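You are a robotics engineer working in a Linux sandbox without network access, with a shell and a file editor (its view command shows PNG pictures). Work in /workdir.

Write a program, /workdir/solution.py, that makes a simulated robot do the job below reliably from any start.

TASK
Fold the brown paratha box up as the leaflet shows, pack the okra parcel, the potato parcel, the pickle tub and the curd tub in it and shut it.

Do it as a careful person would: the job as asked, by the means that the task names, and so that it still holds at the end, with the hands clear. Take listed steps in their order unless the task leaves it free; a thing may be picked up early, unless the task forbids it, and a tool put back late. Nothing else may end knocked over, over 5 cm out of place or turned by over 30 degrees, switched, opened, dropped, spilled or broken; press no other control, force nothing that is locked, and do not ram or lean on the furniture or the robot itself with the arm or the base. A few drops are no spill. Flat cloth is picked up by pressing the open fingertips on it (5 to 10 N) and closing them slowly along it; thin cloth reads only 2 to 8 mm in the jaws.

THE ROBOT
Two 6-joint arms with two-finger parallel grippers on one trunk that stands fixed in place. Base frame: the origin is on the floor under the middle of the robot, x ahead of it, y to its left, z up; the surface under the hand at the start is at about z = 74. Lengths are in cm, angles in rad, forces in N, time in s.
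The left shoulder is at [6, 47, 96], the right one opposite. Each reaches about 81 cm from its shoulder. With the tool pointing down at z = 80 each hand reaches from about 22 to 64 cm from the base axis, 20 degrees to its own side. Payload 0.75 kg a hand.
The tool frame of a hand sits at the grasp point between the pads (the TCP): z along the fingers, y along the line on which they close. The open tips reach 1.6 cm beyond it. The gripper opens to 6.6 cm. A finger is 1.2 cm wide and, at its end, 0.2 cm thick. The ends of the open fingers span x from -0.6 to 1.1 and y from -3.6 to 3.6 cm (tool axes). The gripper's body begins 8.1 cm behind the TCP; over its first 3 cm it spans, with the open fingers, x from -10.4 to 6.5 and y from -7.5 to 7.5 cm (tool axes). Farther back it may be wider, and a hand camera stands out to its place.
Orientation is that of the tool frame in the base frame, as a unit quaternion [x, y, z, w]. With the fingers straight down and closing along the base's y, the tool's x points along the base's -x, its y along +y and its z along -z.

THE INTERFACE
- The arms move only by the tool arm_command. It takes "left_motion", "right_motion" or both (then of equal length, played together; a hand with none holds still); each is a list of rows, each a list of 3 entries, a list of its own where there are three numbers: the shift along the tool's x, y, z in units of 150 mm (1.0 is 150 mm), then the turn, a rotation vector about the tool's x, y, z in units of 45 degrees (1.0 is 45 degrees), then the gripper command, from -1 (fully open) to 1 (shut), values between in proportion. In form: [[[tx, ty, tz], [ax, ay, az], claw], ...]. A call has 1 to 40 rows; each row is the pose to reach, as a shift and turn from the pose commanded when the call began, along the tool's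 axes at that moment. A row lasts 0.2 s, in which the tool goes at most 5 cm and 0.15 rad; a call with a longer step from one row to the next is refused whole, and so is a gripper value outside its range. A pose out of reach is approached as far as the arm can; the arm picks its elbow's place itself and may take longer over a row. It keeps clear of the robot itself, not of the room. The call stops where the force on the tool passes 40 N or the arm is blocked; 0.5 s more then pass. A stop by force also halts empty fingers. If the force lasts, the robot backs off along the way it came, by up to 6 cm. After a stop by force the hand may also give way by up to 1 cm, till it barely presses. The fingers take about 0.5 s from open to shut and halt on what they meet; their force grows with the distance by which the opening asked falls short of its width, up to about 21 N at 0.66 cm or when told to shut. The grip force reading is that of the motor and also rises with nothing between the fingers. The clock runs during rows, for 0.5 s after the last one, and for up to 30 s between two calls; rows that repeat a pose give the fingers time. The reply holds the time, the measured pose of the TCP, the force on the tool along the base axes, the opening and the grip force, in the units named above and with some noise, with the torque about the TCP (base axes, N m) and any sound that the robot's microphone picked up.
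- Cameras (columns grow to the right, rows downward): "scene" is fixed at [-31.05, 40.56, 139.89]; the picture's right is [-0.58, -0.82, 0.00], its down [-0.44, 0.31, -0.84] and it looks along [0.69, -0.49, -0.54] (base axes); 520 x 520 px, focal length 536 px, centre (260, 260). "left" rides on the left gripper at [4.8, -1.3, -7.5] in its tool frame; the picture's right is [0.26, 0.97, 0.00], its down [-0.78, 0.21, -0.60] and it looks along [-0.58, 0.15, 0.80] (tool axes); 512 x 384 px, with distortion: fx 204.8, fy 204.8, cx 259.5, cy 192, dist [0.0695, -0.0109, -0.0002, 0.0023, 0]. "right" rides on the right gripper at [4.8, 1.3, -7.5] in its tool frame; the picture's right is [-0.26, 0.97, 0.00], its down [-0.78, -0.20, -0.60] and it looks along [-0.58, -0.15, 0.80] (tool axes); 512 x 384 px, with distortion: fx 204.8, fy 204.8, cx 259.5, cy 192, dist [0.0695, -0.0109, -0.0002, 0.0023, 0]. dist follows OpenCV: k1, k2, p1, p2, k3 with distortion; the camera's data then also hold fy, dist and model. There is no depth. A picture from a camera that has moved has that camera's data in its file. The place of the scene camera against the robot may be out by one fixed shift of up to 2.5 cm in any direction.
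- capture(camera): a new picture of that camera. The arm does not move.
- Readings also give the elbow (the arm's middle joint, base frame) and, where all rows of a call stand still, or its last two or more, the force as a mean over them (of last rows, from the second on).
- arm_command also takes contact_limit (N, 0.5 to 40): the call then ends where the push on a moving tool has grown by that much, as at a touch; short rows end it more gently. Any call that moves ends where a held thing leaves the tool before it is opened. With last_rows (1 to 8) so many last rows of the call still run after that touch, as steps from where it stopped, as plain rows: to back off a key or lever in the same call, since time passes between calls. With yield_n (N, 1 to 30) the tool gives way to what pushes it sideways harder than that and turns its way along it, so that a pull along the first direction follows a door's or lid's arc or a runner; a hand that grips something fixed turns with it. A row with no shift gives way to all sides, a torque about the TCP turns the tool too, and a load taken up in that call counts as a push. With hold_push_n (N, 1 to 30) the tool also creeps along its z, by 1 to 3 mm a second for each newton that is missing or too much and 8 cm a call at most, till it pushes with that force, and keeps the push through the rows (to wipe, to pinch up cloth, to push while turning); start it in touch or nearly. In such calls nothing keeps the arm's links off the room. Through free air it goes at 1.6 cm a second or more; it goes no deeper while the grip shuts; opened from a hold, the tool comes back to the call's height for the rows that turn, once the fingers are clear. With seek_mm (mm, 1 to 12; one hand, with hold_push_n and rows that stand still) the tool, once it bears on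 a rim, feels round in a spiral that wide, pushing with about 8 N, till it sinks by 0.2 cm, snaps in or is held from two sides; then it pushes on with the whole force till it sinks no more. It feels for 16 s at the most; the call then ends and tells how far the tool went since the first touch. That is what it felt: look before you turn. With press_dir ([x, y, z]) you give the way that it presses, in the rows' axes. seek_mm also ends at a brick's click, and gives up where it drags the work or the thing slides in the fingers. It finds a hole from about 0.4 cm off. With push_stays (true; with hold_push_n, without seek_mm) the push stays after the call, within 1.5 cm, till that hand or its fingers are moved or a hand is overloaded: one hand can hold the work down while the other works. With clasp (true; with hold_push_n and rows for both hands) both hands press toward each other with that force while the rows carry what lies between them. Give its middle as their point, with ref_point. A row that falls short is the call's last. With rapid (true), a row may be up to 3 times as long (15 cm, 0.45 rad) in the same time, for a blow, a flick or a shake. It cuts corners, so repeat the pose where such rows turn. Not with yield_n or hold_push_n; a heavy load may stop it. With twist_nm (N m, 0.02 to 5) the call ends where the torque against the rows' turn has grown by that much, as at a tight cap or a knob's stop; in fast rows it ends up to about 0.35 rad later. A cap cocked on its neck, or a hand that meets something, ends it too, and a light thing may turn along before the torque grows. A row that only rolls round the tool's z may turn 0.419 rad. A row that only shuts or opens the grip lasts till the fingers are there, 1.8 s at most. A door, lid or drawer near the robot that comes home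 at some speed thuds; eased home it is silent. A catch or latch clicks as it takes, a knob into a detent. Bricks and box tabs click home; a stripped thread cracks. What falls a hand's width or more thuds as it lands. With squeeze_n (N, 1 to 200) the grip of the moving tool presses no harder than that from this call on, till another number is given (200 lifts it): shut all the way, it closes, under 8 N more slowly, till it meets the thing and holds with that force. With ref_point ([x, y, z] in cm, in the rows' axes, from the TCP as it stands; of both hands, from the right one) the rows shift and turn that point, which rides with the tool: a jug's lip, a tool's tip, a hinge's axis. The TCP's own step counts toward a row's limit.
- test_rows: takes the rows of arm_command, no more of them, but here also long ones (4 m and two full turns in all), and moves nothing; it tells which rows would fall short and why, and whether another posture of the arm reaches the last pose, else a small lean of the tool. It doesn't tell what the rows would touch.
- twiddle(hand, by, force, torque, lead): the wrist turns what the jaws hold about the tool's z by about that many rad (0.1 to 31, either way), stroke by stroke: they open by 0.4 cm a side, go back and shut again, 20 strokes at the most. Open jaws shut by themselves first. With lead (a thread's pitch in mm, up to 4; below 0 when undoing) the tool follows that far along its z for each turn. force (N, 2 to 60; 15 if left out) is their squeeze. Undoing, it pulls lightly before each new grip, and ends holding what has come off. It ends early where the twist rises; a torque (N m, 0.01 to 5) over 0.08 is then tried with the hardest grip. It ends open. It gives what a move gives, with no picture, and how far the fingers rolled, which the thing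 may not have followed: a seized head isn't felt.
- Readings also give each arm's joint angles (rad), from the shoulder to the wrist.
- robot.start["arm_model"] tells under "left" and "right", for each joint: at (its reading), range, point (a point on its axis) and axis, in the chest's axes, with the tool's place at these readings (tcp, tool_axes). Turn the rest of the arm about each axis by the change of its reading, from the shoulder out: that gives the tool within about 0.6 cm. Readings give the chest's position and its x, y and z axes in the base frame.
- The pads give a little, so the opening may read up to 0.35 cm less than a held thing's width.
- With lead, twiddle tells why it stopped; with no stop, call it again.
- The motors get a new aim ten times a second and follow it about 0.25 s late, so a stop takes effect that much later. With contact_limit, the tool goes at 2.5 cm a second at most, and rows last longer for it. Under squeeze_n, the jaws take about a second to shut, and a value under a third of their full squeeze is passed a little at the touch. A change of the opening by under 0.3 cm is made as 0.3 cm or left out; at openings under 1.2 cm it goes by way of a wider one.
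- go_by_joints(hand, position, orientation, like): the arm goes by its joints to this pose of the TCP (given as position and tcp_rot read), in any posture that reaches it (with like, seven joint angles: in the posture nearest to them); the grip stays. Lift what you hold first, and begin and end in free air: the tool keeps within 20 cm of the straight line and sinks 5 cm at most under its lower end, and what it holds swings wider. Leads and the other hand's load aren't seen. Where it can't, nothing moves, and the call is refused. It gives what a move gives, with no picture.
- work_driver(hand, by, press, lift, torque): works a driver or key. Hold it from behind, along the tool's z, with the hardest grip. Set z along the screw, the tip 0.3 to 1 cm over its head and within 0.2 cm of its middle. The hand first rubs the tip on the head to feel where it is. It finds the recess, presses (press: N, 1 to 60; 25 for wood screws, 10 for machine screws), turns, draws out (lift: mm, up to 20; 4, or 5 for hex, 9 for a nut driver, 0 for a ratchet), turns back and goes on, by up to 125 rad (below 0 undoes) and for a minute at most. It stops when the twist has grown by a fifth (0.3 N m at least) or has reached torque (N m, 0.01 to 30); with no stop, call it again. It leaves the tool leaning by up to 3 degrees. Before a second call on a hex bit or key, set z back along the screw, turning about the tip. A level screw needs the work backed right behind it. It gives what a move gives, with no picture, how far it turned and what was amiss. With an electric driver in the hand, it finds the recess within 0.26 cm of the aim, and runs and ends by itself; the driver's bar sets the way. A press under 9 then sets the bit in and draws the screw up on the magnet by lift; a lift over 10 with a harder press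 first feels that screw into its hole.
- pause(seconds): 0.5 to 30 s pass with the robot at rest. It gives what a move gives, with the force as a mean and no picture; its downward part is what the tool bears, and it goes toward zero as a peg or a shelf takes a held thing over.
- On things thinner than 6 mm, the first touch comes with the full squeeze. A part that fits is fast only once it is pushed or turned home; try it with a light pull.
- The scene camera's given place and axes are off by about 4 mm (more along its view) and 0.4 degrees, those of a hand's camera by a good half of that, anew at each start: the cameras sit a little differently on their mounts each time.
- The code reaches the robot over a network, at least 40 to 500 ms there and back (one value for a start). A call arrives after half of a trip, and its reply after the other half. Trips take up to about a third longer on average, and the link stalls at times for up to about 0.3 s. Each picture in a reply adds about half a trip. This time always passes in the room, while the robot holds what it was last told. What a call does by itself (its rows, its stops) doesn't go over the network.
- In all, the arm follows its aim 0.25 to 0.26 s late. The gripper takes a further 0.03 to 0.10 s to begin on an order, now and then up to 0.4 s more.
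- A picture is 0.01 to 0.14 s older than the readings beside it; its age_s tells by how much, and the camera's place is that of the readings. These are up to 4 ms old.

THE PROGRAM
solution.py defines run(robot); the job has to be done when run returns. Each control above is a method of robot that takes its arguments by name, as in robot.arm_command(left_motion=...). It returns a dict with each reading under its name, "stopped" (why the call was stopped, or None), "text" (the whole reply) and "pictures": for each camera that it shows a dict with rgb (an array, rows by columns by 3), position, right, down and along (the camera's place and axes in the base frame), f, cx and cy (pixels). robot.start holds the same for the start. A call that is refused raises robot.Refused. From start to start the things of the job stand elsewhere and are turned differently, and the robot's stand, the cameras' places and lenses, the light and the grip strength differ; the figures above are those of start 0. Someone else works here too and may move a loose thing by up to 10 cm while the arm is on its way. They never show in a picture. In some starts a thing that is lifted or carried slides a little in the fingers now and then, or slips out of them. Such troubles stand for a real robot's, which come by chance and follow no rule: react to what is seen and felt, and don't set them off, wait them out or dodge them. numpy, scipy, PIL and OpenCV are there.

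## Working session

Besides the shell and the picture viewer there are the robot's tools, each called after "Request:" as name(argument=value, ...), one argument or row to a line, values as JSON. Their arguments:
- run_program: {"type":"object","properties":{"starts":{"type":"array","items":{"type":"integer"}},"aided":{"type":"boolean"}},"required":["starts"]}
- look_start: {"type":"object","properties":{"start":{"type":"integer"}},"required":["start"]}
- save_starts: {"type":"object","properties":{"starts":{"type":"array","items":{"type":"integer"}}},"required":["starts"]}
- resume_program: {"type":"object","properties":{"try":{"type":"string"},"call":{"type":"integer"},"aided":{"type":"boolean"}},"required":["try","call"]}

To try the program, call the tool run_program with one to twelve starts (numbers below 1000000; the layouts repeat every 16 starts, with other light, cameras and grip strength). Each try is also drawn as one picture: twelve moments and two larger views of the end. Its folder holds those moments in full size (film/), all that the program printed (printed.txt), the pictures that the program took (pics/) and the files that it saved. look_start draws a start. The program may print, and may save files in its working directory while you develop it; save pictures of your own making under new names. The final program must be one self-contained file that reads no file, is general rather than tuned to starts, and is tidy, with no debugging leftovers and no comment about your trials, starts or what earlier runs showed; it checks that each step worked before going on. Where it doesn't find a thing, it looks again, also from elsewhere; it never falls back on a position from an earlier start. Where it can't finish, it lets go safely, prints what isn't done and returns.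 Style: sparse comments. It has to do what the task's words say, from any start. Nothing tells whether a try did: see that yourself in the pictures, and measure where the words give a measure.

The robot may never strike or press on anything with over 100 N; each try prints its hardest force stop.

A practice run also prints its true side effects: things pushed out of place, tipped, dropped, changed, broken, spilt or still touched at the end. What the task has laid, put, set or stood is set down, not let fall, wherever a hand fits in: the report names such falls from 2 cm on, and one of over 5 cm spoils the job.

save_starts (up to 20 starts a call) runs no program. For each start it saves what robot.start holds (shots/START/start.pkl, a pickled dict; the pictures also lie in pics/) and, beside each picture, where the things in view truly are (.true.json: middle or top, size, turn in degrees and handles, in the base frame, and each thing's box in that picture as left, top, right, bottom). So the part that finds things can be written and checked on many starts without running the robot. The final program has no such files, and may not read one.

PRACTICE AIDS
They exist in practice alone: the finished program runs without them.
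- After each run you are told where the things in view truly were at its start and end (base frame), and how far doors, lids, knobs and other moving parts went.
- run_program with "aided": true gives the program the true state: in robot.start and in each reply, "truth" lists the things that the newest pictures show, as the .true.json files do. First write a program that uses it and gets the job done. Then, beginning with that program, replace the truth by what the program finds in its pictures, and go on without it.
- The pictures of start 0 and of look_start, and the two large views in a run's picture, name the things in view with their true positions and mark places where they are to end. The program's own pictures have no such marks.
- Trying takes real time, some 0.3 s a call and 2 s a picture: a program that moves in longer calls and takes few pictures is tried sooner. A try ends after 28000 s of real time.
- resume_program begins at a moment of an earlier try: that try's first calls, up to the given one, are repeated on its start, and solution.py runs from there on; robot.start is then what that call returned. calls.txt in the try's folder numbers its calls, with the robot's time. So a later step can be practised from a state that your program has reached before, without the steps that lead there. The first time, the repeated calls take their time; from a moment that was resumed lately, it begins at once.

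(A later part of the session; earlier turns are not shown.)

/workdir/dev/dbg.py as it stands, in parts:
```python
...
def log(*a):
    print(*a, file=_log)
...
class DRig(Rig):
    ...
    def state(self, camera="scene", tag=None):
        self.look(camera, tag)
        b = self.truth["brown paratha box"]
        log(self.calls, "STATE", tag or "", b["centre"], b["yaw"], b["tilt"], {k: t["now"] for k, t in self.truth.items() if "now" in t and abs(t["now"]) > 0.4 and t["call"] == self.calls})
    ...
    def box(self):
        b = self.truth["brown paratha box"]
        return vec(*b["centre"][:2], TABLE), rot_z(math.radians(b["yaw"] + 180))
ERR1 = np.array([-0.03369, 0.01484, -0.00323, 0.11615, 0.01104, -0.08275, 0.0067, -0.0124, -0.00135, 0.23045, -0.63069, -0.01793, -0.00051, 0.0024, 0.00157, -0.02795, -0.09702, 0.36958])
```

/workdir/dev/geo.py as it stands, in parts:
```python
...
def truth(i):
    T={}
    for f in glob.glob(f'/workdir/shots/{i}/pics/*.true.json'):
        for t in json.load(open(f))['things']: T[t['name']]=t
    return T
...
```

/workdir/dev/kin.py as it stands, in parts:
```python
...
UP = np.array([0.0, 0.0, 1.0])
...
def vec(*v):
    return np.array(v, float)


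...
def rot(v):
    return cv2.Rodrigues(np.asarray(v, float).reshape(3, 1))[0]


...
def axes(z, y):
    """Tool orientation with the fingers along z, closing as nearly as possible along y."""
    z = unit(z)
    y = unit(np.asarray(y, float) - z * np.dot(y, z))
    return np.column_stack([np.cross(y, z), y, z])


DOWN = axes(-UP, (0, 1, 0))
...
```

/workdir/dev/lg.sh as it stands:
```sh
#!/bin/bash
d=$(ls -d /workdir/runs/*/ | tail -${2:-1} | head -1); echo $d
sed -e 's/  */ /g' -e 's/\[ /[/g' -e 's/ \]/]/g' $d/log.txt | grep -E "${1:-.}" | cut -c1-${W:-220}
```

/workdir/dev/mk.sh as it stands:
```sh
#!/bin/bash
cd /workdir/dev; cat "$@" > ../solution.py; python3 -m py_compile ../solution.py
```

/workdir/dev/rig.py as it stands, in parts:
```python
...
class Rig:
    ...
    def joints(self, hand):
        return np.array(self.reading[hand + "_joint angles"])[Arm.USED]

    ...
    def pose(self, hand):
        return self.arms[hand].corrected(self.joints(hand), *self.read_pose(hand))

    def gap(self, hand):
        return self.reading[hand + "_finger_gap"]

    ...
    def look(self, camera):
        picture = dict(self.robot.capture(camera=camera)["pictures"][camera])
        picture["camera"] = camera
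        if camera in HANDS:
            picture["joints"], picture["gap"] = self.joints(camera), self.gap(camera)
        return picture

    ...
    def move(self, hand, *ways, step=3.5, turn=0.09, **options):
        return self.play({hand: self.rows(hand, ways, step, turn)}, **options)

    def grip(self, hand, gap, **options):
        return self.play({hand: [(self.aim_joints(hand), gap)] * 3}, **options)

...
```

View /workdir/v/leaf13.png

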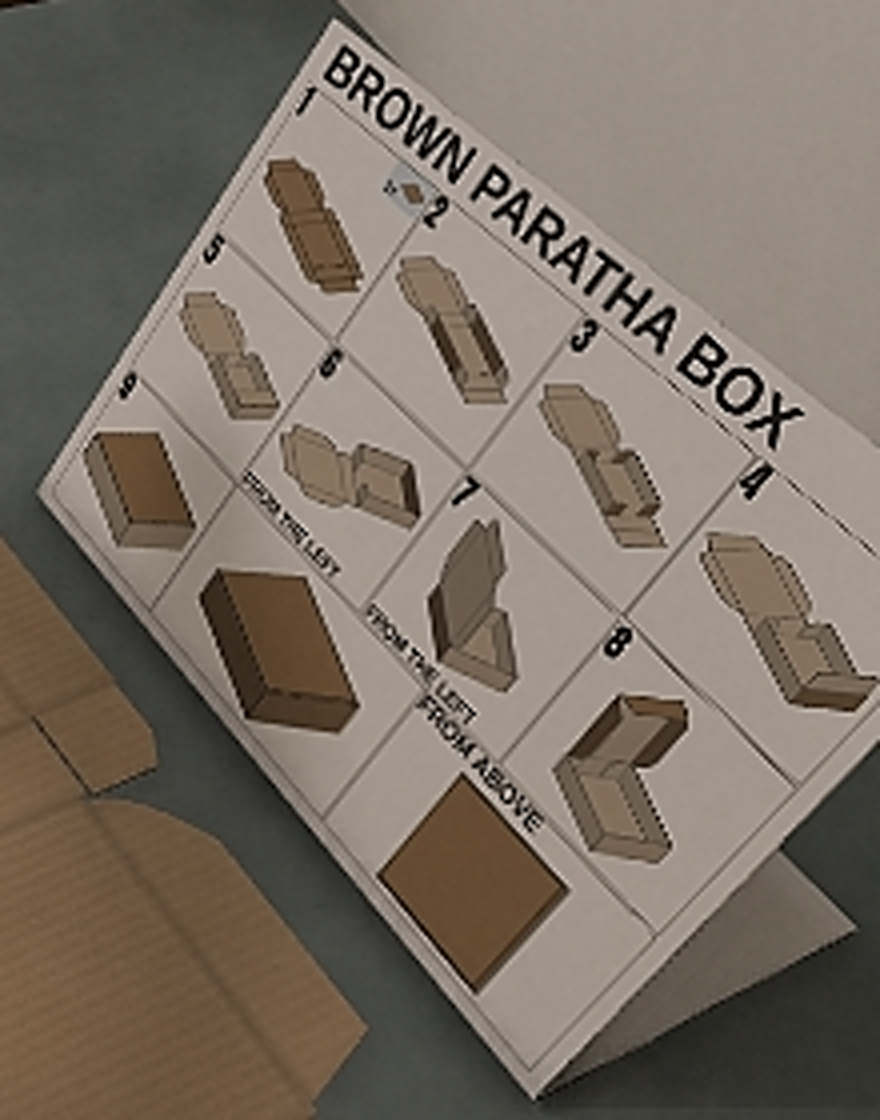

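```bash
cd /workdir; ls runs/009_start1 runs/009_start1/film; dev/lg.sh . 2 | head -80
```

```text
runs/009_start1:
calls.txt
film
film.png
log.txt
p002.pkl
p012.pkl
p015.pkl
p026.pkl
p029.pkl
p040.pkl
p043.pkl
pics
printed.txt
solution.py

runs/009_start1/film:
00_0s.png
01_2s.png
02_8s.png
03_13s.png
04_18s.png
05_24s.png
06_24s.png
07_30s.png
08_35s.png
09_41s.png
10_47s.png
11_48s.png
/workdir/runs/009_start1/
1 t2.0 l 7 at [24.84 30.2 105.16] err [-0.16 0.2 0.16] [-0.2 -0. -0.3] F [2.7 -2.8 0.8] gap 6.59 0.1 | [32.5, -30.1, 74.1] -174.0 0 
===== 0 -2.2 0.5 200
3 t6.8 r 19 at [44.57 -28.45 79.36] err [0.22 0. -0.07] [0. -0.3 0.7] F [-3.9 -1.8 0.7] gap 6.59 0.1 | [32.5, -30.1, 74.1] -174.0 0 
4 t7.7 r 1 at [44.53 -28.52 76.16] err [0.19 -0.06 0.03] [-0.1 -0.2 0.6] F [0.5 -0.6 1.] gap 6.59 0.2 | [32.5, -30.1, 74.1] -174.0 0 
5 t8.5 r 1 at [44.5 -28.49 76.06] err [0.23 -0.09 -0.08] [-0.1 -0.3 0.8] F [-1.2 0.1 1.9] gap 6.59 0.0 | [32.5, -30.1, 74.1] -174.0 0 
6 t9.4 r 1 at [44.43 -28.52 76.02] err [0.23 -0.15 -0.2] [-0.1 -0.5 1.] F [0.9 1. 0.4] gap 6.59 0.0 | [32.5, -30.1, 74.1] -174.0 0 
 tips [array([-0.91, 0.59]), array([-0.91, 0.59]), array([5.67, 0.35]), array([5.68, 0.35])]
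7 t10.7 r 3 at [44.48 -28.49 75.61] err [0.28 -0.12 0.39] [-0. -0.6 0.6] F [-6. -2.7 12.5] gap 6.53 0.1 | [32.5, -30.1, 74.1] -174.0 0 
 tips [array([-0.83, 0.17]), array([-0.84, 0.17]), array([5.69, -0.05]), array([5.69, -0.05])]
8 t12.2 r 3 at [44.54 -28.49 75.61] err [0.34 -0.12 0.39] [0.1 -0.7 0.5] F [-3.1 -2.1 12.9] gap 5.82 9.2 | [32.7, -30.1, 74.1] -174.0 0 
 tips [array([-0.41, 0.15]), array([-0.42, 0.15]), array([5.4 , -0.04]), array([5.4 , -0.04])]
9 t13.2 r 2 at [44.42 -28.48 75.93] err [0.38 -0.1 0.41] [-0. -0.5 0.3] F [2.5 -0.7 7.] gap 5.66 4.6 | [32.7, -30.1, 74.1] -174.0 0 ls=7
 tips [array([-0.29, 0.19]), array([-0.3 , 0.19]), array([5.35, 0.58]), array([5.35, 0.58])]
10 t14.3 r 2 at [44.2 -28.51 76.2] err [0.36 -0.11 0.4] [-0.2 -0.4 -0.] F [0.5 -0.6 7.6] gap 5.54 0.5 | [32.7, -30.1, 74.1] -174.0 0 
 tips [array([-0.26, 0.2]), array([-0.27, 0.2]), array([5.2 , 1.15]), array([5.19, 1.15])]
11 t15.8 r 3 at [43.8 -28.57 76.63] err [0.34 -0.12 0.43] [0.3 -0.4 -0.5] F [0.4 -1.2 7.1] gap 5.5 0.2 | [32.7, -30.0, 74.1] -174.0 0 
 tips [array([-0.25, 0.24]), array([-0.27, 0.22]), array([4.92, 2.11]), array([4.9, 2.1])]
12 STATE [32.7, -30.0, 74.1] -174.0 0 {}
13 t17.4 r 1 at [43.31 -28.49 76.78] err [-0.15 -0.05 -0.02] [-0.4 0.6 0.1] F [2.8 0.7 -1.8] gap 6.5 0.1 | [32.0, -30.1, 74.1] -174.0 0 
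14 t18.5 r 2 at [44.28 -28.4 79.94] err [-0.17 -0.06 -0.26] [-0.6 0.8 0.1] F [-0.5 0.3 -3.5] gap 6.53 0.1 | [32.0, -30.2, 74.1] -174.0 0 
15 STATE [32.0, -30.2, 74.1] -174.0 0 {}
===== 2 -2.2 0.5 200
16 t20.4 r 5 at [43.48 -26.54 79.35] err [-0.16 0.02 -0.07] [0.2 0.4 0.2] F [-4.5 -2.2 1.6] gap 6.53 0.1 | [32.0, -30.2, 74.1] -174.0 0 
17 t21.3 r 1 at [43.78 -26.35 76.21] err [0.14 0.22 0.09] [0.4 0.1 0.] F [0.5 0.5 1.8] gap 6.53 0.1 | [32.0, -30.2, 74.1] -174.0 0 
18 t22.2 r 1 at [43.66 -26.49 75.99] err [0.15 0.21 -0.04] [0.7 -0. 0.1] F [1. 0.8 1.2] gap 6.53 0.0 | [32.0, -30.2, 74.1] -174.0 0 
19 t23.1 r 1 at [43.61 -26.64 75.96] err [0.09 0.14 -0.18] [0.5 0. 0.2] F [-1.1 -1.2 1.1] gap 6.53 0.0 | [32.0, -30.2, 74.1] -174.0 0 
20 t23.9 r 1 at [43.56 -26.68 75.95] err [0.04 -0.01 -0.29] [0.4 0.2 0.3] F [-1.5 -0.9 1.3] gap 6.53 0.0 | [32.0, -30.2, 74.1] -174.0 0 
 tips [array([-1.06, 0.54]), array([-1.06, 0.54]), array([5.46, 0.27]), array([5.46, 0.27])]
21 t25.2 r 3 at [43.54 -26.69 75.62] err [0.02 -0.02 0.39] [0.2 0.3 -0.1] F [-7.5 -4.3 15.1] gap 6.4 0.0 | [32.0, -30.2, 74.1] -174.0 0 
 tips [array([-1.02, 0.21]), array([-1.02, 0.22]), array([5.37, -0.06]), array([5.37, -0.06])]
22 t26.5 r 3 at [43.75 -26.65 75.62] err [0.23 0.02 0.38] [0.7 -0.2 -0.2] F [-3.6 -2.9 14.6] gap 5.34 4.5 | [31.9, -30.2, 74.1] -173.0 0 
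 tips [array([-0.26, 0.16]), array([-0.27, 0.16]), array([5.08, -0.02]), array([5.07, -0.02])]
23 t27.6 r 2 at [43.58 -26.68 75.89] err [0.22 0.01 0.38] [0. -0.1 -0.1] F [1.2 -0.3 8.2] gap 5.31 3.6 | [31.9, -30.2, 74.1] -173.0 0 ls=6
 tips [array([-0.25, 0.16]), array([-0.26, 0.17]), array([5.04, 0.52]), array([5.04, 0.53])]
24 t28.6 r 2 at [43.36 -26.7 76.15] err [0.19 0.01 0.38] [-0.1 -0.3 -0.] F [-0.5 -0.7 7.6] gap 5.25 1.4 | [31.9, -30.2, 74.1] -173.0 0 
 tips [array([-0.25, 0.17]), array([-0.25, 0.18]), array([4.92, 1.08]), array([4.92, 1.09])]
25 t29.9 r 3 at [43.02 -26.71 76.55] err [0.23 0.03 0.41] [0.1 -0.2 -0.2] F [-1.8 -0.8 8.5] gap 5.22 0.3 | [31.9, -30.2, 74.1] -174.0 0 
 tips [array([-0.2 , 0.21]), array([-0.21, 0.21]), array([4.71, 1.99]), array([4.7 , 1.99])]
26 STATE [31.9, -30.2, 74.1] -174.0 0 {}
27 t31.6 r 1 at [42.69 -26.78 76.8] err [-0.1 -0.03 0.05] [-0.4 0.2 0.] F [3.9 1.9 -0.7] gap 6.5 0.0 | [31.3, -30.4, 74.1] -173.0 0 
28 t32.6 r 2 at [43.65 -26.73 79.9] err [-0.14 -0.1 -0.25] [-0.3 0.5 0.4] F [-0.3 0.1 -3.6] gap 6.5 0.1 | [31.3, -30.4, 74.1] -173.0 0 
29 STATE [31.3, -30.4, 74.1] -173.0 0 {}
===== -2 -2.2 0.5 6
30 t34.6 r 5 at [43.25 -30.46 79.47] err [-0.11 0.08 0.05] [0. 0.4 0.2] F [-4.3 -1.4 1.1] gap 6.5 0.2 | [31.3, -30.4, 74.1] -173.0 0 
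31 t35.4 r 1 at [43.45 -30.39 76.19] err [0.09 0.15 0.06] [0.4 -0.1 0.4] F [0.7 0.9 1.6] gap 6.5 0.2 | [31.3, -30.4, 74.1] -173.0 0 
32 t36.3 r 1 at [43.46 -30.49 76.02] err [0.15 0.1 -0.06] [0.5 -0.3 -0.1] F [0.1 -1.2 1.1] gap 6.5 0.1 | [31.3, -30.4, 74.1] -173.0 0 
33 t37.2 r 1 at [43.45 -30.5 76.01] err [0.24 0.09 -0.16] [0.7 -0.4 -0.4] F [0.7 0.4 0.5] gap 6.5 0.1 | [31.3, -30.4, 74.1] -173.0 0 
34 t38.1 r 1 at [43.31 -30.56 75.99] err [0.19 0.03 -0.27] [0.7 -0.2 -0.3] F [-0.3 0.1 -0.2] gap 6.5 0.1 | [31.3, -30.4, 74.1] -173.0 0 
 tips [array([-1.01, 0.58]), array([-1.01, 0.58]), array([5.48, 0.31]), array([5.48, 0.31])]
35 t39.3 r 3 at [43.3 -30.6 75.66] err [0.18 -0.01 0.4] [0.6 -0.2 -0.4] F [-7.1 -2.6 13.8] gap 6.43 0.0 | [31.3, -30.4, 74.1] -173.0 0 
 tips [array([-0.99, 0.25]), array([-0.99, 0.25]), array([5.43, -0.02]), array([5.43, -0.02])]
36 t41.2 r 3 at [43.6 -30.55 75.63] err [0.49 0.05 0.37] [0.8 -0.7 -0.4] F [1.1 0.9 6.8] gap 5.41 5.2 | [31.3, -30.4, 74.1] -173.0 0 
 tips [array([-0.16, 0.17]), array([-0.17, 0.17]), array([5.24, -0.01]), array([5.24, -0.01])]
37 t42.3 r 2 at [43.4 -30.53 75.92] err [0.45 0.08 0.38] [0.2 -1. -0.3] F [5.3 0.8 3.3] gap 5.41 4.6 | [31.3, -30.4, 74.1] -173.0 0 ls=7
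 tips [array([-0.19, 0.17]), array([-0.19, 0.18]), array([5.21, 0.58]), array([5.21, 0.59])]
38 t43.7 r 2 at [43.21 -30.57 76.2] err [0.45 0.06 0.39] [0.4 -0.9 -0.3] F [2.4 0.1 2.3] gap 5.38 3.1 | [31.3, -30.4, 74.1] -173.0 0 ls=13
 tips [array([-0.17, 0.19]), array([-0.17, 0.2]), array([5.12, 1.15]), array([5.12, 1.16])]
39 t44.9 r 3 at [42.75 -30.63 76.6] err [0.36 0.05 0.41] [0.6 -0.6 -0.8] F [3.4 -0.2 2.9] gap 5.25 0.0 | [31.3, -30.4, 74.1] -173.0 0 ls=2
 tips [array([-0.2 , 0.25]), array([-0.21, 0.25]), array([4.73, 2.05]), array([4.72, 2.05])]
40 STATE [31.3, -30.4, 74.1] -173.0 0 {'left side': 2.3}
41 t46.1 r 1 at [42.26 -30.69 76.77] err [-0.13 -0.01 -0.02] [-0.2 0.4 0.1] F [3.7 1.4 -1.4] gap 6.5 0.2 | [30.7, -30.6, 74.1] -172.0 0 ls=2
42 t47.1 r 2 at [43.17 -30.55 79.97] err [-0.2 0.01 -0.23] [-0.2 0.5 0.3] F [-0.1 -0.2 -2.7] gap 6.53 0.2 | [30.6, -30.6, 74.1] -172.0 0 ls=2
43 STATE [30.6, -30.6, 74.1] -172.0 0 {'left side': 2.5}
```

```bash
cd /workdir; cat > dev/e5.py <<'E'
def tipped(point, R, y):
    return point - R @ vec(0.4, y, 1.55)
def run(robot):
    r = DRig(robot); h = "right"
    r.arms[h].error = ERR1
    log(r.arms[h].range, r.arms[h].upper, r.arms[h].fore, r.arms[h].hand)
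    r.move("left", ((25, 30, 105), DOWN))
    r.look("scene")
    c, B = r.box()
    n = B[:, 0]
    H = c + 9.6 * n
    W = 5.19
    def R(a):  # a>0: hand leans inward, outer tip lifts
        return rot(np.cross(n, UP) * math.radians(a)) @ axes(-UP, -n)
    def inner(d, z, a, gap):
        return tipped(H + d * n + UP * z, R(a), gap / 2), R(a), gap
    def outer(d, z, a, gap):
        return tipped(H + d * n + UP * z, R(a), -gap / 2), R(a), gap
    def tips():
        p, S = r.pose(h); g = r.gap(h)
        log("     tips", [(B.T @ (p + S @ vec(.4, s * g / 2, 1.55) - H))[[0, 2]] for s in (1, -1)], r.joints(h))
    g = 5.8
    r.move(h, outer(W + 0.7, 4, -6, g))
    r.move(h, outer(W + 0.7, 0.6, -6, g))
    r.move(h, outer(W + 0.7, -0.15, -6, g), step=0.4); tips()
    r.move(h, outer(W - 0.4, -0.15, -6, g), step=0.4); tips()
    H = H - 0.3 * n
    r.move(h, outer(W - 0.1, -0.35, -1.5, g), step=0.4, turn=0.04); tips()
    r.grip(h, 4.6, squeeze_n=5); tips()
    for a in (6, 14, 24, 34, 46):
        r.move(h, (*inner(-0.5, -0.3, a, 5.7)[:2], 4.6), turn=0.06); tips()
    r.state("scene")
    r.move(h, inner(-0.5, -0.1, 46, 6.4), squeeze_n=200); tips()
    r.move(h, inner(-0.5, -0.1, 10, 6.4)); tips()
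    r.state("scene")
    r.move(h, inner(-0.5, -0.1, -18, 6.4)); tips()
    for g in (4.5, 3.5, 2.5, 1.5, 0.7):
        r.move(h, inner(-0.5, -0.1, -18, g), inner(-0.5, -0.1, -18, g), squeeze_n=8); tips()
    r.move(h, inner(-0.1, 0.8, -18, 0.2)); tips()
    for a in (0, 15):
        r.move(h, (tipped(H + UP * 0.1 - R(a)[:, 2] * 0.7, R(a), 0), R(a), 0)); tips()
    r.state("scene")
    r.move(h, (tipped(H + UP * 0.1 - R(5)[:, 2] * 0.7, R(5), 0), R(5), 3.0), squeeze_n=200); tips()
    r.move(h, (H + UP * 12, R(0), 6.6)); tips()
    r.state("scene")
    robot.pause(seconds=20)
    r.state(h)
E
dev/mk.sh kin.py rig.py dbg.py e5.py
```

```text
(no output)
```

Request:
run_program(
  starts=[1],
  aided=true,
)

```text
start 1: the program ran to its end; ended at 64 s after 32 calls; force stops 0; side effects: none; picture: runs/011_start1/film.png
truly, at the start (base frame, cm): brown paratha box middle [32.5, -30.1, 74.1], turned -174.0 degrees; okra parcel middle [46.1, 9.1, 75.6], turned 133.0 degrees; brown paratha box inside top [32.5, -30.2, 74.2], turned -174.0 degrees; potato parcel middle [41.4, 14.1, 75.6], turned 135.0 degrees; pickle tub middle [37.4, 0.5, 75.8], turned 134.0 degrees; curd tub middle [32.4, 5.7, 75.8], turned 134.0 degrees; brown paratha box left side middle [44.7, -28.9, 74.1], turned to 0.0 degrees (shut 90.0, open 0.0); brown paratha box front wall middle [31.2, -17.6, 74.1], turned to -0.0 degrees (shut 90.0, open 0.0); brown paratha box left front ear middle [43.3, -16.3, 74.1], turned to -0.0 degrees (shut 90.0, open 0.0); brown paratha box wall top middle [30.9, -14.8, 74.1], turned to -0.0 degrees (shut 90.0, open 0.0); brown paratha box inner wall middle [30.6, -12.0, 74.1], turned to -0.0 degrees (shut 90.0, open 0.0); brown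 paratha box back wall middle [33.8, -42.6, 74.1], turned to -0.0 degrees (shut 90.0, open 0.0); brown paratha box right side middle [20.4, -31.4, 74.1], turned to 0.0 degrees (shut 90.0, open 0.0); brown paratha box left back ear middle [45.9, -41.3, 74.1], turned to 0.0 degrees (shut 90.0, open 0.0); order tray middle [40.3, 8.3, 74.6], turned 134.0 degrees; leaflet middle [65.2, -33.4, 87.3], turned -88.0 degrees
truly, at the end (base frame, cm): brown paratha box middle [27.1, -31.3, 74.1], turned -167.0 degrees; okra parcel middle [46.1, 9.1, 75.6], turned 133.0 degrees; brown paratha box inside top [27.2, -31.4, 74.2], turned -167.0 degrees; potato parcel middle [41.4, 14.1, 75.6], turned 135.0 degrees; pickle tub middle [37.4, 0.5, 75.8], turned 134.0 degrees; curd tub middle [32.4, 5.7, 75.8], turned 134.0 degrees; brown paratha box left side middle [39.1, -28.7, 74.1], turned to -0.0 degrees (shut 90.0, open 0.0); brown paratha box left back ear middle [41.7, -40.9, 74.1], turned to 0.2 degrees (shut 90.0, open 0.0); brown paratha box left front ear middle [36.3, -16.3, 74.1], turned to 0.0 degrees (shut 90.0, open 0.0); brown paratha box back wall middle [29.9, -43.6, 74.1], turned to -0.0 degrees (shut 90.0, open 0.0); brown paratha box front wall middle [24.4, -19.0, 74.1], turned to -0.0 degrees (shut 90.0, open 0.0); leaflet middle [65.2, -33.4, 87.3], turned -88.0 degrees; brown paratha box wall top middle [23.8, -16.3, 74.1], turned to 0.0 degrees (shut 90.0, open 0.0); brown paratha box inner wall middle [23.2, -13.5, 74.1], turned to 0.0 degrees (shut 90.0, open 0.0); brown paratha box left lid wing middle [43.7, -53.4, 74.1], turned to 0.0 degrees (shut 90.0, open 0.0); brown paratha box lid middle [32.5, -55.5, 74.1], turned to 0.0 degrees (shut 90.0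, open 0.0)
truly, parts that move: brown paratha box left side turns from 90 (shut) to 0 (open) degrees: 0 at the start, 0 to 0.2 on the way, -0 at the end; brown paratha box front wall turns from 90 (shut) to 0 (open) degrees: -0 at the start, -0 to 0.1 on the way, -0 at the end; brown paratha box left front ear turns from 90 (shut) to 0 (open) degrees: -0 at the start, -0 to -0 on the way, 0 at the end; brown paratha box wall top turns from 90 (shut) to 0 (open) degrees: -0 at the start, -0 to -0 on the way, 0 at the end; brown paratha box inner wall turns from 90 (shut) to 0 (open) degrees: -0 at the start, -0 to -0 on the way, 0 at the end; brown paratha box back wall turns from 90 (shut) to 0 (open) degrees: -0 at the start, -0 to -0 on the way, -0 at the end; brown paratha box right side turns from 90 (shut) to 0 (open) degrees: 0 at the start, 0 to 0 on the way, 0 at the end; brown paratha box left back ear turns from 90 (shut) to 0 (open) degrees: 0 at the start, 0 to 0.2 on the way, 0.2 at the end
```

```bash
cd /workdir; dev/lg.sh | sed -e 's/array//g' -e 's/err [^F]*F/F/'
```

```text
/workdir/runs/011_start1/
[[-3.05 3.05]
 [-1.82 1.22]
 [0.03 3.11]
 [-3.05 3.05]
 [-1.83 2.2]
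 [-3.05 3.05]] 30.58896859980735 29.99812494140259 19.981806725118727
1 t2.0 l 7 at [24.84 30.2 105.16] F [2.7 -2.8 0.8] gap 6.59 0.1 | [32.5, -30.1, 74.1] -174.0 0 
3 t6.8 r 19 at [45.35 -28.35 79.78] F [-4.1 -1.8 0.7] gap 5.7 0.1 | [32.5, -30.1, 74.1] -174.0 0 
4 t7.6 r 1 at [45.25 -28.44 76.37] F [0.4 -0.5 1.] gap 5.7 0.2 | [32.5, -30.1, 74.1] -174.0 0 
5 t8.7 r 2 at [45.24 -28.48 75.82] F [-3.2 -1.1 8.4] gap 5.66 0.0 | [32.5, -30.1, 74.1] -174.0 0 
 tips [([0.27, 0.56]), ([5.91, 0.])] [0.48 0.66 1.65 -0.08 0.91 -1.18]
6 t10.0 r 3 at [44.64 -28.56 75.82] F [6.7 2.6 -0.1] gap 5.73 1.4 | [32.5, -30.1, 74.1] -174.0 0 
 tips [([-0.35, 0.52]), ([5.36, 0.02])] [0.48 0.64 1.69 -0.08 0.88 -1.18]
7 t11.1 r 2 at [44.46 -28.51 75.68] F [4.7 1.9 4.] gap 5.7 0.1 | [32.5, -30.1, 74.1] -174.0 0 
 tips [([-0.11, 0.16]), ([5.59, 0.1])] [0.5 0.61 1.76 -0.11 0.77 -1.13]
8 t17.1 r 3 at [44.43 -28.5 75.71] F [3.6 0.7 1.7] gap 5.5 3.2 | [32.5, -30.1, 74.1] -174.0 0 
 tips [([-0.03, 0.17]), ([5.47, 0.15])] [0.5 0.6 1.77 -0.11 0.76 -1.13]
9 t18.4 r 3 at [44.02 -28.5 75.97] F [-0.5 -1.2 9.] gap 4.54 1.7 | [32.7, -30.0, 74.1] -174.0 0 
 tips [([0.23, 0.18]), ([4.75, 0.68])] [0.52 0.55 1.89 -0.19 0.6 -1.04]
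10 t20.0 r 3 at [43.77 -28.49 76.27] F [-1.5 -0.7 7.9] gap 4.51 1.0 | [32.7, -30.0, 74.1] -174.0 0 
 tips [([0.29, 0.2]), ([4.65, 1.34])] [0.56 0.49 2.01 -0.36 0.41 -0.86]
11 t21.3 r 3 at [43.39 -28.5 76.58] F [0.7 0.7 3.9] gap 4.48 0.0 | [32.7, -30.0, 74.1] -174.0 0 
 tips [([0.29, 0.24]), ([4.37, 2.09])] [0.6 0.45 2.14 -0.95 0.23 -0.24]
12 t22.8 r 3 at [42.83 -28.5 76.86] F [2.2 1. -0.8] gap 4.48 0.1 | [32.7, -30.0, 74.1] -174.0 0 
 tips [([0.18, 0.31]), ([3.86, 2.85])] [0.65 0.45 2.26 -2.04 0.29 0.88]
13 t24.3 r 4 at [42.31 -28.68 77.] F [0.9 0.8 1.6] gap 4.48 0.1 | [32.7, -30.0, 74.1] -174.0 0 
 tips [([0.17, 0.31]), ([3.28, 3.54])] [0.71 0.49 2.37 -2.46 0.57 1.37]
14 STATE [32.7, -30.0, 74.1] -174.0 0 {}
15 t26.0 r 1 at [42.62 -28.65 77.63] F [0.3 -1.1 0.2] gap 6.24 0.1 | [32.6, -30.0, 74.1] -174.0 0 
 tips [([-0.12, 0.3]), ([4.2 , 4.81])] [0.71 0.47 2.36 -2.44 0.55 1.34]
16 t28.1 r 7 at [44.39 -28.35 76.31] F [-2.2 -1.5 5.] gap 6.24 0.0 | [32.6, -30.1, 74.1] -174.0 0 
 tips [([-0.07, 0.21]), ([6.06, 1.36])] [0.53 0.52 1.93 -0.25 0.52 -0.98]
17 STATE [32.6, -30.1, 74.1] -174.0 0 {}
18 t30.2 r 6 at [45.42 -28.21 76.37] F [-10.8 -5.4 27.7] gap 6.05 0.1 | [32.5, -30.1, 74.1] -174.0 0 
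 tips [([0.4 , 1.75]), ([6.19, 0.01])] [0.45 0.77 1.45 -0.01 1.19 -1.22]
19 t31.4 r 2 at [45.61 -28.21 76.18] F [12.2 2.5 11.7] gap 4.83 3.3 | [32.5, -30.1, 74.1] -174.0 0 
 tips [([1.21, 1.27]), ([5.88, 0.07])] [0.45 0.75 1.49 -0.01 1.13 -1.24]
20 t32.5 r 2 at [44.92 -28.29 76.03] F [11.4 1.9 9.] gap 3.74 3.0 | [31.5, -30.3, 74.1] -173.0 0 
 tips [([1.03, 1.]), ([4.65, 0.04])] [0.45 0.74 1.51 -0.01 1.12 -1.23]
21 t33.5 r 2 at [43.72 -28.13 75.92] F [1.9 0.1 6.5] gap 2.53 0.1 | [29.8, -30.6, 74.1] -171.0 0 
 tips [([0.41, 0.77]), ([2.84, 0.07])] [0.46 0.73 1.55 0. 1.12 -1.22]
22 t34.6 r 2 at [43.02 -28.23 75.76] F [5.2 1.3 8.4] gap 1.6 0.0 | [28.7, -30.9, 74.1] -169.0 0 
 tips [([0.15, 0.49]), ([1.69, 0.04])] [0.47 0.72 1.57 0. 1.11 -1.22]
23 t35.8 r 2 at [42.6 -28.27 75.72] F [6.1 2.7 5.9] gap 1.34 0.7 | [28.1, -31.1, 74.1] -169.0 0 
 tips [([-0.16, 0.42]), ([1.12, 0.04])] [0.47 0.71 1.59 0. 1.11 -1.21]
24 t36.7 r 1 at [41.83 -28.53 75.94] F [-1.1 0. -3.4] gap 0.51 0.0 | [27.1, -31.3, 74.1] -167.0 0 
 tips [([-0.61, 0.56]), ([-0.13, 0.39])] [0.47 0.71 1.59 0. 1.15 -1.21]
25 t38.6 r 4 at [41.67 -28.67 75.98] F [4.7 1.5 -3.1] gap 0.0 25.7 | [27.1, -31.3, 74.1] -167.0 0 
 tips [([-0.04, 0.43]), ([-0.04, 0.43])] [0.53 0.54 1.89 -0.12 0.71 -1.09]
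26 t39.9 r 3 at [41.07 -28.61 76.07] F [3.4 2.1 -4.3] gap 0.0 25.9 | [27.1, -31.3, 74.1] -167.0 0 
 tips [([-0.23, 0.58]), ([-0.23, 0.58])] [0.59 0.45 2.11 -0.43 0.36 -0.74]
27 STATE [27.1, -31.3, 74.1] -167.0 0 {}
28 t41.3 r 2 at [41.39 -28.71 76.33] F [-3. -1.2 1.6] gap 3.04 0.0 | [27.1, -31.3, 74.1] -167.0 0 
 tips [([-1.69, 0.66]), ([1.34, 0.92])] [0.55 0.49 1.97 -0.18 0.59 -1.03]
29 t42.5 r 3 at [41.57 -29.12 85.7] F [0.2 0.2 -2.9] gap 6.53 0.2 | [27.1, -31.3, 74.1] -167.0 0 
 tips [([-3.46, 10.18]), ([3.07, 10.11])] [0.51 0.33 1.84 -0.11 0.97 -1.12]
30 STATE [27.1, -31.3, 74.1] -167.0 0 {}
31 STATE [27.1, -31.3, 74.1] -167.0 0 {}
```

```bash
cd /workdir; cat > dev/e6.py <<'E'
def tipped(point, R, y):
    return point - R @ vec(0.4, y, 1.55)
def run(robot):
    r = DRig(robot); h = "right"
    r.arms[h].error = ERR1
    r.move("left", ((25, 30, 105), DOWN))
    r.look("scene")
    c, B = r.box()
    n = B[:, 0]
    H = c + 9.6 * n - 4 * B[:, 1]
    H0 = H.copy()
    W = 5.19
    def R(a):  # a>0: hand leans inward, outer tip lifts
        return rot(np.cross(n, UP) * math.radians(a)) @ axes(-UP, -n)
    def inner(d, z, a, gap):
        return tipped(H + d * n + UP * z, R(a), gap / 2), R(a), gap
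    def outer(d, z, a, gap):
        return tipped(H + d * n + UP * z, R(a), -gap / 2), R(a), gap
    def tips():
        p, S = r.pose(h); g = r.gap(h)
        Ht = r.box()[0] + 9.6 * r.box()[1][:, 0] - 4 * r.box()[1][:, 1]
        log("     tips", *[(B.T @ (p + S @ vec(.4, s * g / 2, 1.55) - Ht))[[0, 2]] for s in (1, -1)], "lean %.1f" % math.degrees(math.asin(S[:, 2] @ n)), "H %.2f" % ((H - Ht) @ n))
        return [(p + S @ vec(.4, s * g / 2, 1.55) - H) @ n for s in (1, -1)]
    g = 6.1
    r.move(h, outer(W + 0.6, 4, -6, g))
    r.move(h, outer(W + 0.6, 0.6, -6, g))
    r.move(h, outer(W + 0.6, -0.1, -6, g), step=0.4); tips()
    d = W - 0.6
    for k in range(3):
        r.move(h, outer(d, -0.1, -6, g), step=0.4); at = tips()[1]
        if at < W - 0.15: break
        d -= at - W + 0.3
    H = H + (at - W) * n
    r.move(h, outer(W - 0.3, -0.4, -1.8, g), step=0.4, turn=0.04); tips()
    r.move(h, *[(*outer(W - 0.3, -0.4, -1.8, g)[:2], 4.7)] * 1, *[(*inner(W - g - 0.3, -0.25, a, g)[:2], 4.7) for a in (-1.5, -1, -0.5, 0, 1, 2, 4)], squeeze_n=6); at = tips()[1]
    H = H + (at - W) * n
    d = W - r.gap(h)
    for a in (14, 24, 34, 46):
        r.move(h, (*inner(d - 0.2, -0.25, a, r.gap(h))[:2], 4.7), turn=0.06); at = tips()[0]
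    r.state("scene")
    d = at
    r.move(h, inner(d, -0.0, 46, 6.5), squeeze_n=200); tips()
    r.move(h, inner(d, -0.1, 10, 6.5)); tips()
    r.state("scene")
    def low(d, z, a, g):  # inner tip as low as the outer allows
        return inner(d, z, a, g)
    r.move(h, inner(d, -0.1, 0, 6.5)); tips()
    for g, a in ((5.5, 0), (4.5, 0), (3.5, 0), (2.5, 0), (1.5, 0)):
        r.move(h, inner(d, -0.1, a, g), inner(d, -0.1, a, g), squeeze_n=8); tips()
    r.move(h, inner(-0.1, 0.8, 0, 0.2)); tips()
    for a in (0, 15):
        r.move(h, (tipped(H + UP * 0.1 - R(a)[:, 2] * 0.7, R(a), 0), R(a), 0)); tips()
    r.state("scene")
    r.move(h, (tipped(H + UP * 0.1 - R(5)[:, 2] * 0.7, R(5), 0), R(5), 3.0), squeeze_n=200); tips()
    r.move(h, (H + UP * 12, R(0), 6.6)); tips()
    r.state("scene")
    robot.pause(seconds=20)
    r.state(h)
E
dev/mk.sh kin.py rig.py dbg.py e6.py
```

```text
(no output)
```

Request:
run_program(
  starts=[1],
  aided=true,
)

```text
start 1: the program ran to its end; ended at 60 s after 31 calls; force stops 0; side effects: none; picture: runs/012_start1/film.png
truly, at the start (base frame, cm): brown paratha box middle [32.5, -30.1, 74.1], turned -174.0 degrees; okra parcel middle [46.1, 9.1, 75.6], turned 133.0 degrees; brown paratha box inside top [32.5, -30.2, 74.2], turned -174.0 degrees; potato parcel middle [41.4, 14.1, 75.6], turned 135.0 degrees; pickle tub middle [37.4, 0.5, 75.8], turned 134.0 degrees; curd tub middle [32.4, 5.7, 75.8], turned 134.0 degrees; brown paratha box left side middle [44.7, -28.9, 74.1], turned to 0.0 degrees (shut 90.0, open 0.0); brown paratha box front wall middle [31.2, -17.6, 74.1], turned to -0.0 degrees (shut 90.0, open 0.0); brown paratha box left front ear middle [43.3, -16.3, 74.1], turned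 to -0.0 degrees (shut 90.0, open 0.0); brown paratha box wall top middle [30.9, -14.8, 74.1], turned to -0.0 degrees (shut 90.0, open 0.0); brown paratha box inner wall middle [30.6, -12.0, 74.1], turned to -0.0 degrees (shut 90.0, open 0.0); brown paratha box back wall middle [33.8, -42.6, 74.1], turned to -0.0 degrees (shut 90.0, open 0.0); brown paratha box right side middle [20.4, -31.4, 74.1], turned to 0.0 degrees (shut 90.0, open 0.0); brown paratha box left back ear middle [45.9, -41.3, 74.1], turned to 0.0 degrees (shut 90.0, open 0.0); order tray middle [40.3, 8.3, 74.6], turned 134.0 degrees; leaflet middle [65.2, -33.4, 87.3], turned -88.0 degrees
truly, at the end (base frame, cm): brown paratha box middle [31.7, -30.2, 74.1], turned -174.0 degrees; okra parcel middle [46.1, 9.1, 75.6], turned 133.0 degrees; brown paratha box inside top [31.7, -30.3, 74.2], turned -174.0 degrees; potato parcel middle [41.4, 14.1, 75.6], turned 135.0 degrees; pickle tub middle [37.4, 0.5, 75.8], turned 134.0 degrees; curd tub middle [32.4, 5.7, 75.8], turned 134.0 degrees; brown paratha box left side middle [43.8, -28.9, 74.1], turned to 0.0 degrees (shut 90.0, open 0.0); brown paratha box left back ear middle [45.1, -41.3, 74.1], turned to 0.1 degrees (shut 90.0, open 0.0); brown paratha box back wall middle [33.1, -42.7, 74.1], turned to -0.0 degrees (shut 90.0, open 0.0); brown paratha box left front ear middle [42.4, -16.3, 74.1], turned to 0.0 degrees (shut 90.0, open 0.0); brown paratha box front wall middle [30.3, -17.7, 74.1], turned to 0.0 degrees (shut 90.0, open 0.0); leaflet middle [65.2, -33.4, 87.3], turned -88.0 degrees; brown paratha box left lid wing middle [45.7, -54.0, 74.1], turned to 0.0 degrees (shut 90.0, open 0.0); brown paratha box wall top middle [30.0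, -14.9, 74.1], turned to -0.0 degrees (shut 90.0, open 0.0); brown paratha box right side middle [19.6, -31.5, 74.1], turned to 0.0 degrees (shut 90.0, open 0.0); brown paratha box lid middle [34.4, -54.8, 74.1], turned to 0.0 degrees (shut 90.0, open 0.0)
truly, parts that move: brown paratha box left side turns from 90 (shut) to 0 (open) degrees: 0 at the start, 0 to 0.1 on the way, 0 at the end; brown paratha box front wall turns from 90 (shut) to 0 (open) degrees: -0 at the start, -0 to -0 on the way, 0 at the end; brown paratha box left front ear turns from 90 (shut) to 0 (open) degrees: -0 at the start, -0 to -0 on the way, 0 at the end; brown paratha box wall top turns from 90 (shut) to 0 (open) degrees: -0 at the start, -0 to -0 on the way, -0 at the end; brown paratha box inner wall turns from 90 (shut) to 0 (open) degrees: -0 at the start, -0 to -0 on the way, 0 at the end; brown paratha box back wall turns from 90 (shut) to 0 (open) degrees: -0 at the start, -0 to 0.1 on the way, -0 at the end; brown paratha box right side turns from 90 (shut) to 0 (open) degrees: 0 at the start, 0 to 0 on the way, 0 at the end; brown paratha box left back ear turns from 90 (shut) to 0 (open) degrees: 0 at the start, 0 to 0.1 on the way, 0.1 at the end
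```

```bash
cd /workdir; dev/lg.sh | sed -e 's/ at \[[^]]*\]//' 
```

```text
/workdir/runs/012_start1/
1 t2.0 l 7 err [-0.16 0.2 0.16] [-0.2 -0. -0.3] F [2.7 -2.8 0.8] gap 6.59 0.1 | [32.5, -30.1, 74.1] -174.0 0 
3 t6.8 r 19 err [0.24 0.09 -0.06] [-0.1 -0.4 0.7] F [-4.2 -1.5 0.5] gap 6.02 0.1 | [32.5, -30.1, 74.1] -174.0 0 
4 t7.6 r 1 err [0.17 0.12 -0.04] [-0. -0.2 0.9] F [0.5 -0.6 1.] gap 6.02 0.2 | [32.5, -30.1, 74.1] -174.0 0 
5 t8.7 r 2 err [0.17 0.08 0.08] [-0. -0.2 0.9] F [0.1 0.2 8.2] gap 5.95 0.0 | [32.5, -30.1, 74.1] -174.0 0 
 tips [-0.02 0.6] [5.9 0.] lean -5.8 H 0.00
6 t10.0 r 3 err [0.4 0.1 0.06] [0.2 -1. 0.2] F [5.7 1.8 -0.8] gap 6.02 1.0 | [32.2, -30.2, 74.1] -174.0 0 
 tips [-0.7 0.53] [5.3 0.01] lean -5.0 H 0.31
7 t11.1 r 2 err [0.34 0.12 0.4] [0.2 -0.7 -0.4] F [3.7 0.6 4.5] gap 6.02 0.2 | [32.2, -30.2, 74.1] -174.0 0 
 tips [-0.7 0.16] [5.32 0.04] lean -1.1 H 0.11
8 t15.4 r 8 err [0.32 0.16 0.41] [0.1 -0.6 0.] F [3.1 -0.4 6.2] gap 4.64 0.8 | [31.6, -30.3, 74.1] -173.0 0 
 tips [0.51 0.19] [5.14 0.56] lean 4.6 H 0.65
9 t16.8 r 3 err [0.2 0.1 0.48] [0.1 -0.4 -0.3] F [-1.8 -1. 9.7] gap 4.67 1.0 | [31.6, -30.3, 74.1] -173.0 0 
 tips [0.5 0.21] [5.03 1.37] lean 14.4 H -0.05
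10 t18.1 r 3 err [0.23 0.14 0.49] [0.9 -0.4 -0.8] F [-0.9 -0.8 6.7] gap 4.64 0.1 | [31.6, -30.3, 74.1] -174.0 0 
 tips [0.64 0.23] [4.86 2.15] lean 24.5 H 0.02
11 t19.4 r 3 err [0.3 0.19 0.56] [0.5 -0.9 -0.4] F [-0.7 0.2 2.7] gap 4.64 0.0 | [31.7, -30.2, 74.1] -174.0 0 
 tips [0.62 0.29] [4.42 2.95] lean 34.9 H -0.09
12 t20.9 r 4 err [0.28 0.19 0.49] [0.3 -0.9 0.2] F [-4.2 -1.8 13.8] gap 4.54 0.1 | [31.7, -30.2, 74.1] -174.0 0 
 tips [0.64 0.27] [3.74 3.59] lean 46.9 H -0.09
13 STATE [31.7, -30.2, 74.1] -174.0 0 {}
14 t22.5 r 1 err [0.05 0.21 0.18] [-0.2 -0.1 0.4] F [-2.1 -0.5 0.5] gap 6.43 0.0 | [31.8, -30.3, 74.1] -173.0 0 
 tips [0.59 0.21] [5.05 4.84] lean 46.1 H -0.25
15 t24.8 r 7 err [0.25 0.21 0.33] [0. -0.3 0.6] F [-1.8 -1.5 6.7] gap 6.43 0.1 | [31.9, -30.3, 74.1] -173.0 0 
 tips [0.7 0.21] [7.03 1.37] lean 10.3 H -0.35
16 STATE [31.9, -30.3, 74.1] -173.0 0 {}
17 t26.2 r 2 err [0.14 0.15 0.28] [0.5 0.1 0.3] F [-1.6 -1.8 3.6] gap 6.43 0.2 | [31.8, -30.4, 74.1] -173.0 0 
 tips [0.69 0.18] [7.12 0.17] lean -0.1 H -0.24
18 t27.3 r 2 err [0.38 0.19 0.32] [0.6 -0.7 0.2] F [3.7 0.8 3.7] gap 5.63 0.1 | [31.9, -30.3, 74.1] -173.0 0 
 tips [0.73 0.18] [6.36 0.25] lean 0.7 H -0.35
19 t28.3 r 2 err [0.35 0.17 0.31] [0.7 -0.7 -0.1] F [1.9 -0.4 4.5] gap 4.48 0.1 | [32.0, -30.3, 74.1] -173.0 0 
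 tips [0.68 0.17] [5.16 0.23] lean 0.8 H -0.45
20 t29.4 r 2 err [0.43 0.19 0.31] [0.8 -0.8 -0.7] F [3.3 -0.3 2.5] gap 3.49 0.0 | [32.1, -30.3, 74.1] -174.0 0 
 tips [0.72 0.18] [4.21 0.24] lean 0.9 H -0.48
21 t30.5 r 2 err [0.46 0.24 0.34] [0.9 -0.9 -0.9] F [5.2 1.7 1.6] gap 2.62 0.0 | [32.0, -30.2, 74.1] -174.0 0 
 tips [0.78 0.21] [3.4 0.25] lean 1.0 H -0.39
22 t31.6 r 2 err [0.47 0.26 0.3] [0.9 -0.9 -0.5] F [5.2 0.9 1.7] gap 1.7 0.0 | [32.0, -30.1, 74.1] -174.0 0 
 tips [0.75 0.18] [2.45 0.21] lean 1.0 H -0.40
23 t33.0 r 1 err [-0.13 0.34 -0.2] [0.5 0.1 -0.9] F [1.8 0.1 -3.1] gap 0.19 0.1 | [31.7, -30.2, 74.1] -174.0 0 
 tips [-0.28 0.6] [-0.09 0.6] lean -0.0 H -0.09
24 t34.3 r 1 err [-0.13 0.33 -0.19] [0.4 0.2 -0.9] F [3. 1.9 -3.] gap 0.0 25.2 | [31.7, -30.2, 74.1] -174.0 0 
 tips [-0.2 0.61] [-0.2 0.61] lean -0.1 H -0.09
25 t35.6 r 3 err [0. 0.14 -0.09] [0.1 0. -0.4] F [4.3 1.2 -3.2] gap 0.0 26.0 | [31.7, -30.2, 74.1] -174.0 0 
 tips [-0.26 0.69] [-0.26 0.69] lean 15.0 H -0.09
26 STATE [31.7, -30.2, 74.1] -174.0 0 {}
27 t37.0 r 2 err [-0.09 0.1 0.02] [-0.1 0.3 0.3] F [-3.8 -1.5 1.6] gap 3.01 0.0 | [31.7, -30.2, 74.1] -174.0 0 
 tips [-1.74 0.69] [1.26 0.94] lean 4.7 H -0.09
28 t38.3 r 3 err [-0.14 0.17 -0.15] [-0.1 0.6 0.3] F [-0.3 0.6 -2.8] gap 6.46 0.0 | [31.7, -30.2, 74.1] -174.0 0 
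 tips [-3.46 10.34] [3. 10.27] lean -0.6 H -0.09
29 STATE [31.7, -30.2, 74.1] -174.0 0 {}
30 STATE [31.7, -30.2, 74.1] -174.0 0 {}
```

```bash
cd /workdir; python3 - <<'E'
s=open('dev/e6.py').read()
a=s.index("    g = 6.1"); b=s.index("    r.state(\"scene\")\n    d = at")
s=s[:a]+'''    g = 6.5
    r.move(h, outer(W + 0.6, 4, -6, g))
    r.move(h, outer(W + 0.6, 0.6, -6, g))
    r.move(h, outer(W + 0.6, -0.1, -6, g), step=0.4); tips()
    d = W - 0.6
    for k in range(3):
        r.move(h, outer(d, -0.1, -6, g), step=0.4); at = tips()[1]
        if at < W - 0.1: break
        d -= at - W + 0.3
    H = H + (at - W - 0.05) * n
    r.move(h, outer(W - 0.3, -0.5, -2.2, g), step=0.4, turn=0.04); tips()
    r.move(h, outer(W - 0.3, -0.95, -2.2, g), step=0.2, turn=0.04); tips()
    r.move(h, (*inner(W - g - 0.3, -0.75, -2.0, g)[:2], 5.1), squeeze_n=7); tips()
    for a in (-1, 0, 2, 5, 9, 14, 19, 24, 34, 46):
        at = tips0()[0]
        r.move(h, (*inner(at - 0.2, -0.7, a, r.gap(h))[:2], 5.0), turn=0.03); at = tips()[0]
'''+s[b:]
s=s.replace("    def tips():",'''    def tips0():
        p, S = r.pose(h); g = r.gap(h)
        return [(p + S @ vec(.4, s * g / 2, 1.55) - H) @ n for s in (1, -1)]
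    def tips():''')
s=s.replace("    r.state(\"scene\")\n    d = at","    r.state(\"scene\")\n    if r.truth['left side']['now'] < 20: return\n    d = at")
open('dev/e6.py','w').write(s)
E
dev/mk.sh kin.py rig.py dbg.py e6.py
```

```text
(no output)
```

Request:
run_program(
  starts=[1],
  aided=true,
)

```text
start 1: the program ran to its end; ended at 28 s after 20 calls; force stops 0; side effects: order box is still touched; picture: runs/013_start1/film.png
truly, at the start (base frame, cm): brown paratha box middle [32.5, -30.1, 74.1], turned -174.0 degrees; okra parcel middle [46.1, 9.1, 75.6], turned 133.0 degrees; brown paratha box inside top [32.5, -30.2, 74.2], turned -174.0 degrees; potato parcel middle [41.4, 14.1, 75.6], turned 135.0 degrees; pickle tub middle [37.4, 0.5, 75.8], turned 134.0 degrees; curd tub middle [32.4, 5.7, 75.8], turned 134.0 degrees; brown paratha box left side middle [44.7, -28.9, 74.1], turned to 0.0 degrees (shut 90.0, open 0.0); brown paratha box front wall middle [31.2, -17.6, 74.1], turned to -0.0 degrees (shut 90.0, open 0.0); brown paratha box left front ear middle [43.3, -16.3, 74.1], turned to -0.0 degrees (shut 90.0, open 0.0); brown paratha box wall top middle [30.9, -14.8, 74.1], turned to -0.0 degrees (shut 90.0, open 0.0); brown paratha box inner wall middle [30.6, -12.0, 74.1], turned to -0.0 degrees (shut 90.0, open 0.0); brown paratha box back wall middle [33.8, -42.6, 74.1], turned to -0.0 degrees (shut 90.0, open 0.0); brown paratha box right side middle [20.4, -31.4, 74.1], turned to 0.0 degrees (shut 90.0, open 0.0); brown paratha box left back ear middle [45.9, -41.3, 74.1], turned to 0.0 degrees (shut 90.0, open 0.0); order tray middle [40.3, 8.3, 74.6], turned 134.0 degrees; leaflet middle [65.2, -33.4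, 87.3], turned -88.0 degrees
truly, at the end (base frame, cm): brown paratha box middle [34.2, -29.7, 74.1], turned -173.0 degrees; okra parcel middle [46.1, 9.1, 75.6], turned 133.0 degrees; brown paratha box inside top [34.2, -29.8, 74.2], turned -173.0 degrees; potato parcel middle [41.4, 14.1, 75.6], turned 135.0 degrees; pickle tub middle [37.4, 0.5, 75.8], turned 134.0 degrees; curd tub middle [32.4, 5.7, 75.8], turned 134.0 degrees; brown paratha box left side middle [46.3, -28.3, 74.1], turned to 0.5 degrees (shut 90.0, open 0.0); brown paratha box left back ear middle [47.7, -40.7, 74.1], turned to 0.2 degrees (shut 90.0, open 0.0); brown paratha box back wall middle [35.6, -42.2, 74.1], turned to 0.1 degrees (shut 90.0, open 0.0); brown paratha box left front ear middle [44.8, -15.7, 74.1], turned to 0.0 degrees (shut 90.0, open 0.0); brown paratha box front wall middle [32.7, -17.2, 74.1], turned to 0.1 degrees (shut 90.0, open 0.0); brown paratha box wall top middle [32.4, -14.4, 74.1], turned to -0.0 degrees (shut 90.0, open 0.0); brown paratha box right side middle [22.0, -31.1, 74.1], turned to 0.2 degrees (shut 90.0, open 0.0); leaflet middle [65.2, -33.4, 87.3], turned -88.0 degrees; brown paratha box left lid wing middle [48.3, -53.4, 74.1], turned to 0.0 degrees (shut 90.0, open 0.0); brown paratha box right back ear middle [23.5, -43.5, 74.1], turned to 0.0 degrees (shut 90.0, open 0.0)
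truly, parts that move: brown paratha box left side turns from 90 (shut) to 0 (open) degrees: 0 at the start, 0 to 4.9 on the way, 0.5 at the end; brown paratha box front wall turns from 90 (shut) to 0 (open) degrees: -0 at the start, -0 to 0.2 on the way, 0.1 at the end; brown paratha box left front ear turns from 90 (shut) to 0 (open) degrees: -0 at the start, -0 to -0 on the way, 0 at the end; brown paratha box wall top turns from 90 (shut) to 0 (open) degrees: -0 at the start, -0 to -0 on the way, -0 at the end; brown paratha box inner wall turns from 90 (shut) to 0 (open) degrees: -0 at the start, -0 to -0 on the way, -0 at the end; brown paratha box back wall turns from 90 (shut) to 0 (open) degrees: -0 at the start, -0 to 0.2 on the way, 0.1 at the end; brown paratha box right side turns from 90 (shut) to 0 (open) degrees: 0 at the start, 0 to 0.2 on the way, 0.2 at the end; brown paratha box left back ear turns from 90 (shut) to 0 (open) degrees: 0 at the start, 0 to 0.2 on the way, 0.2 at the end
```

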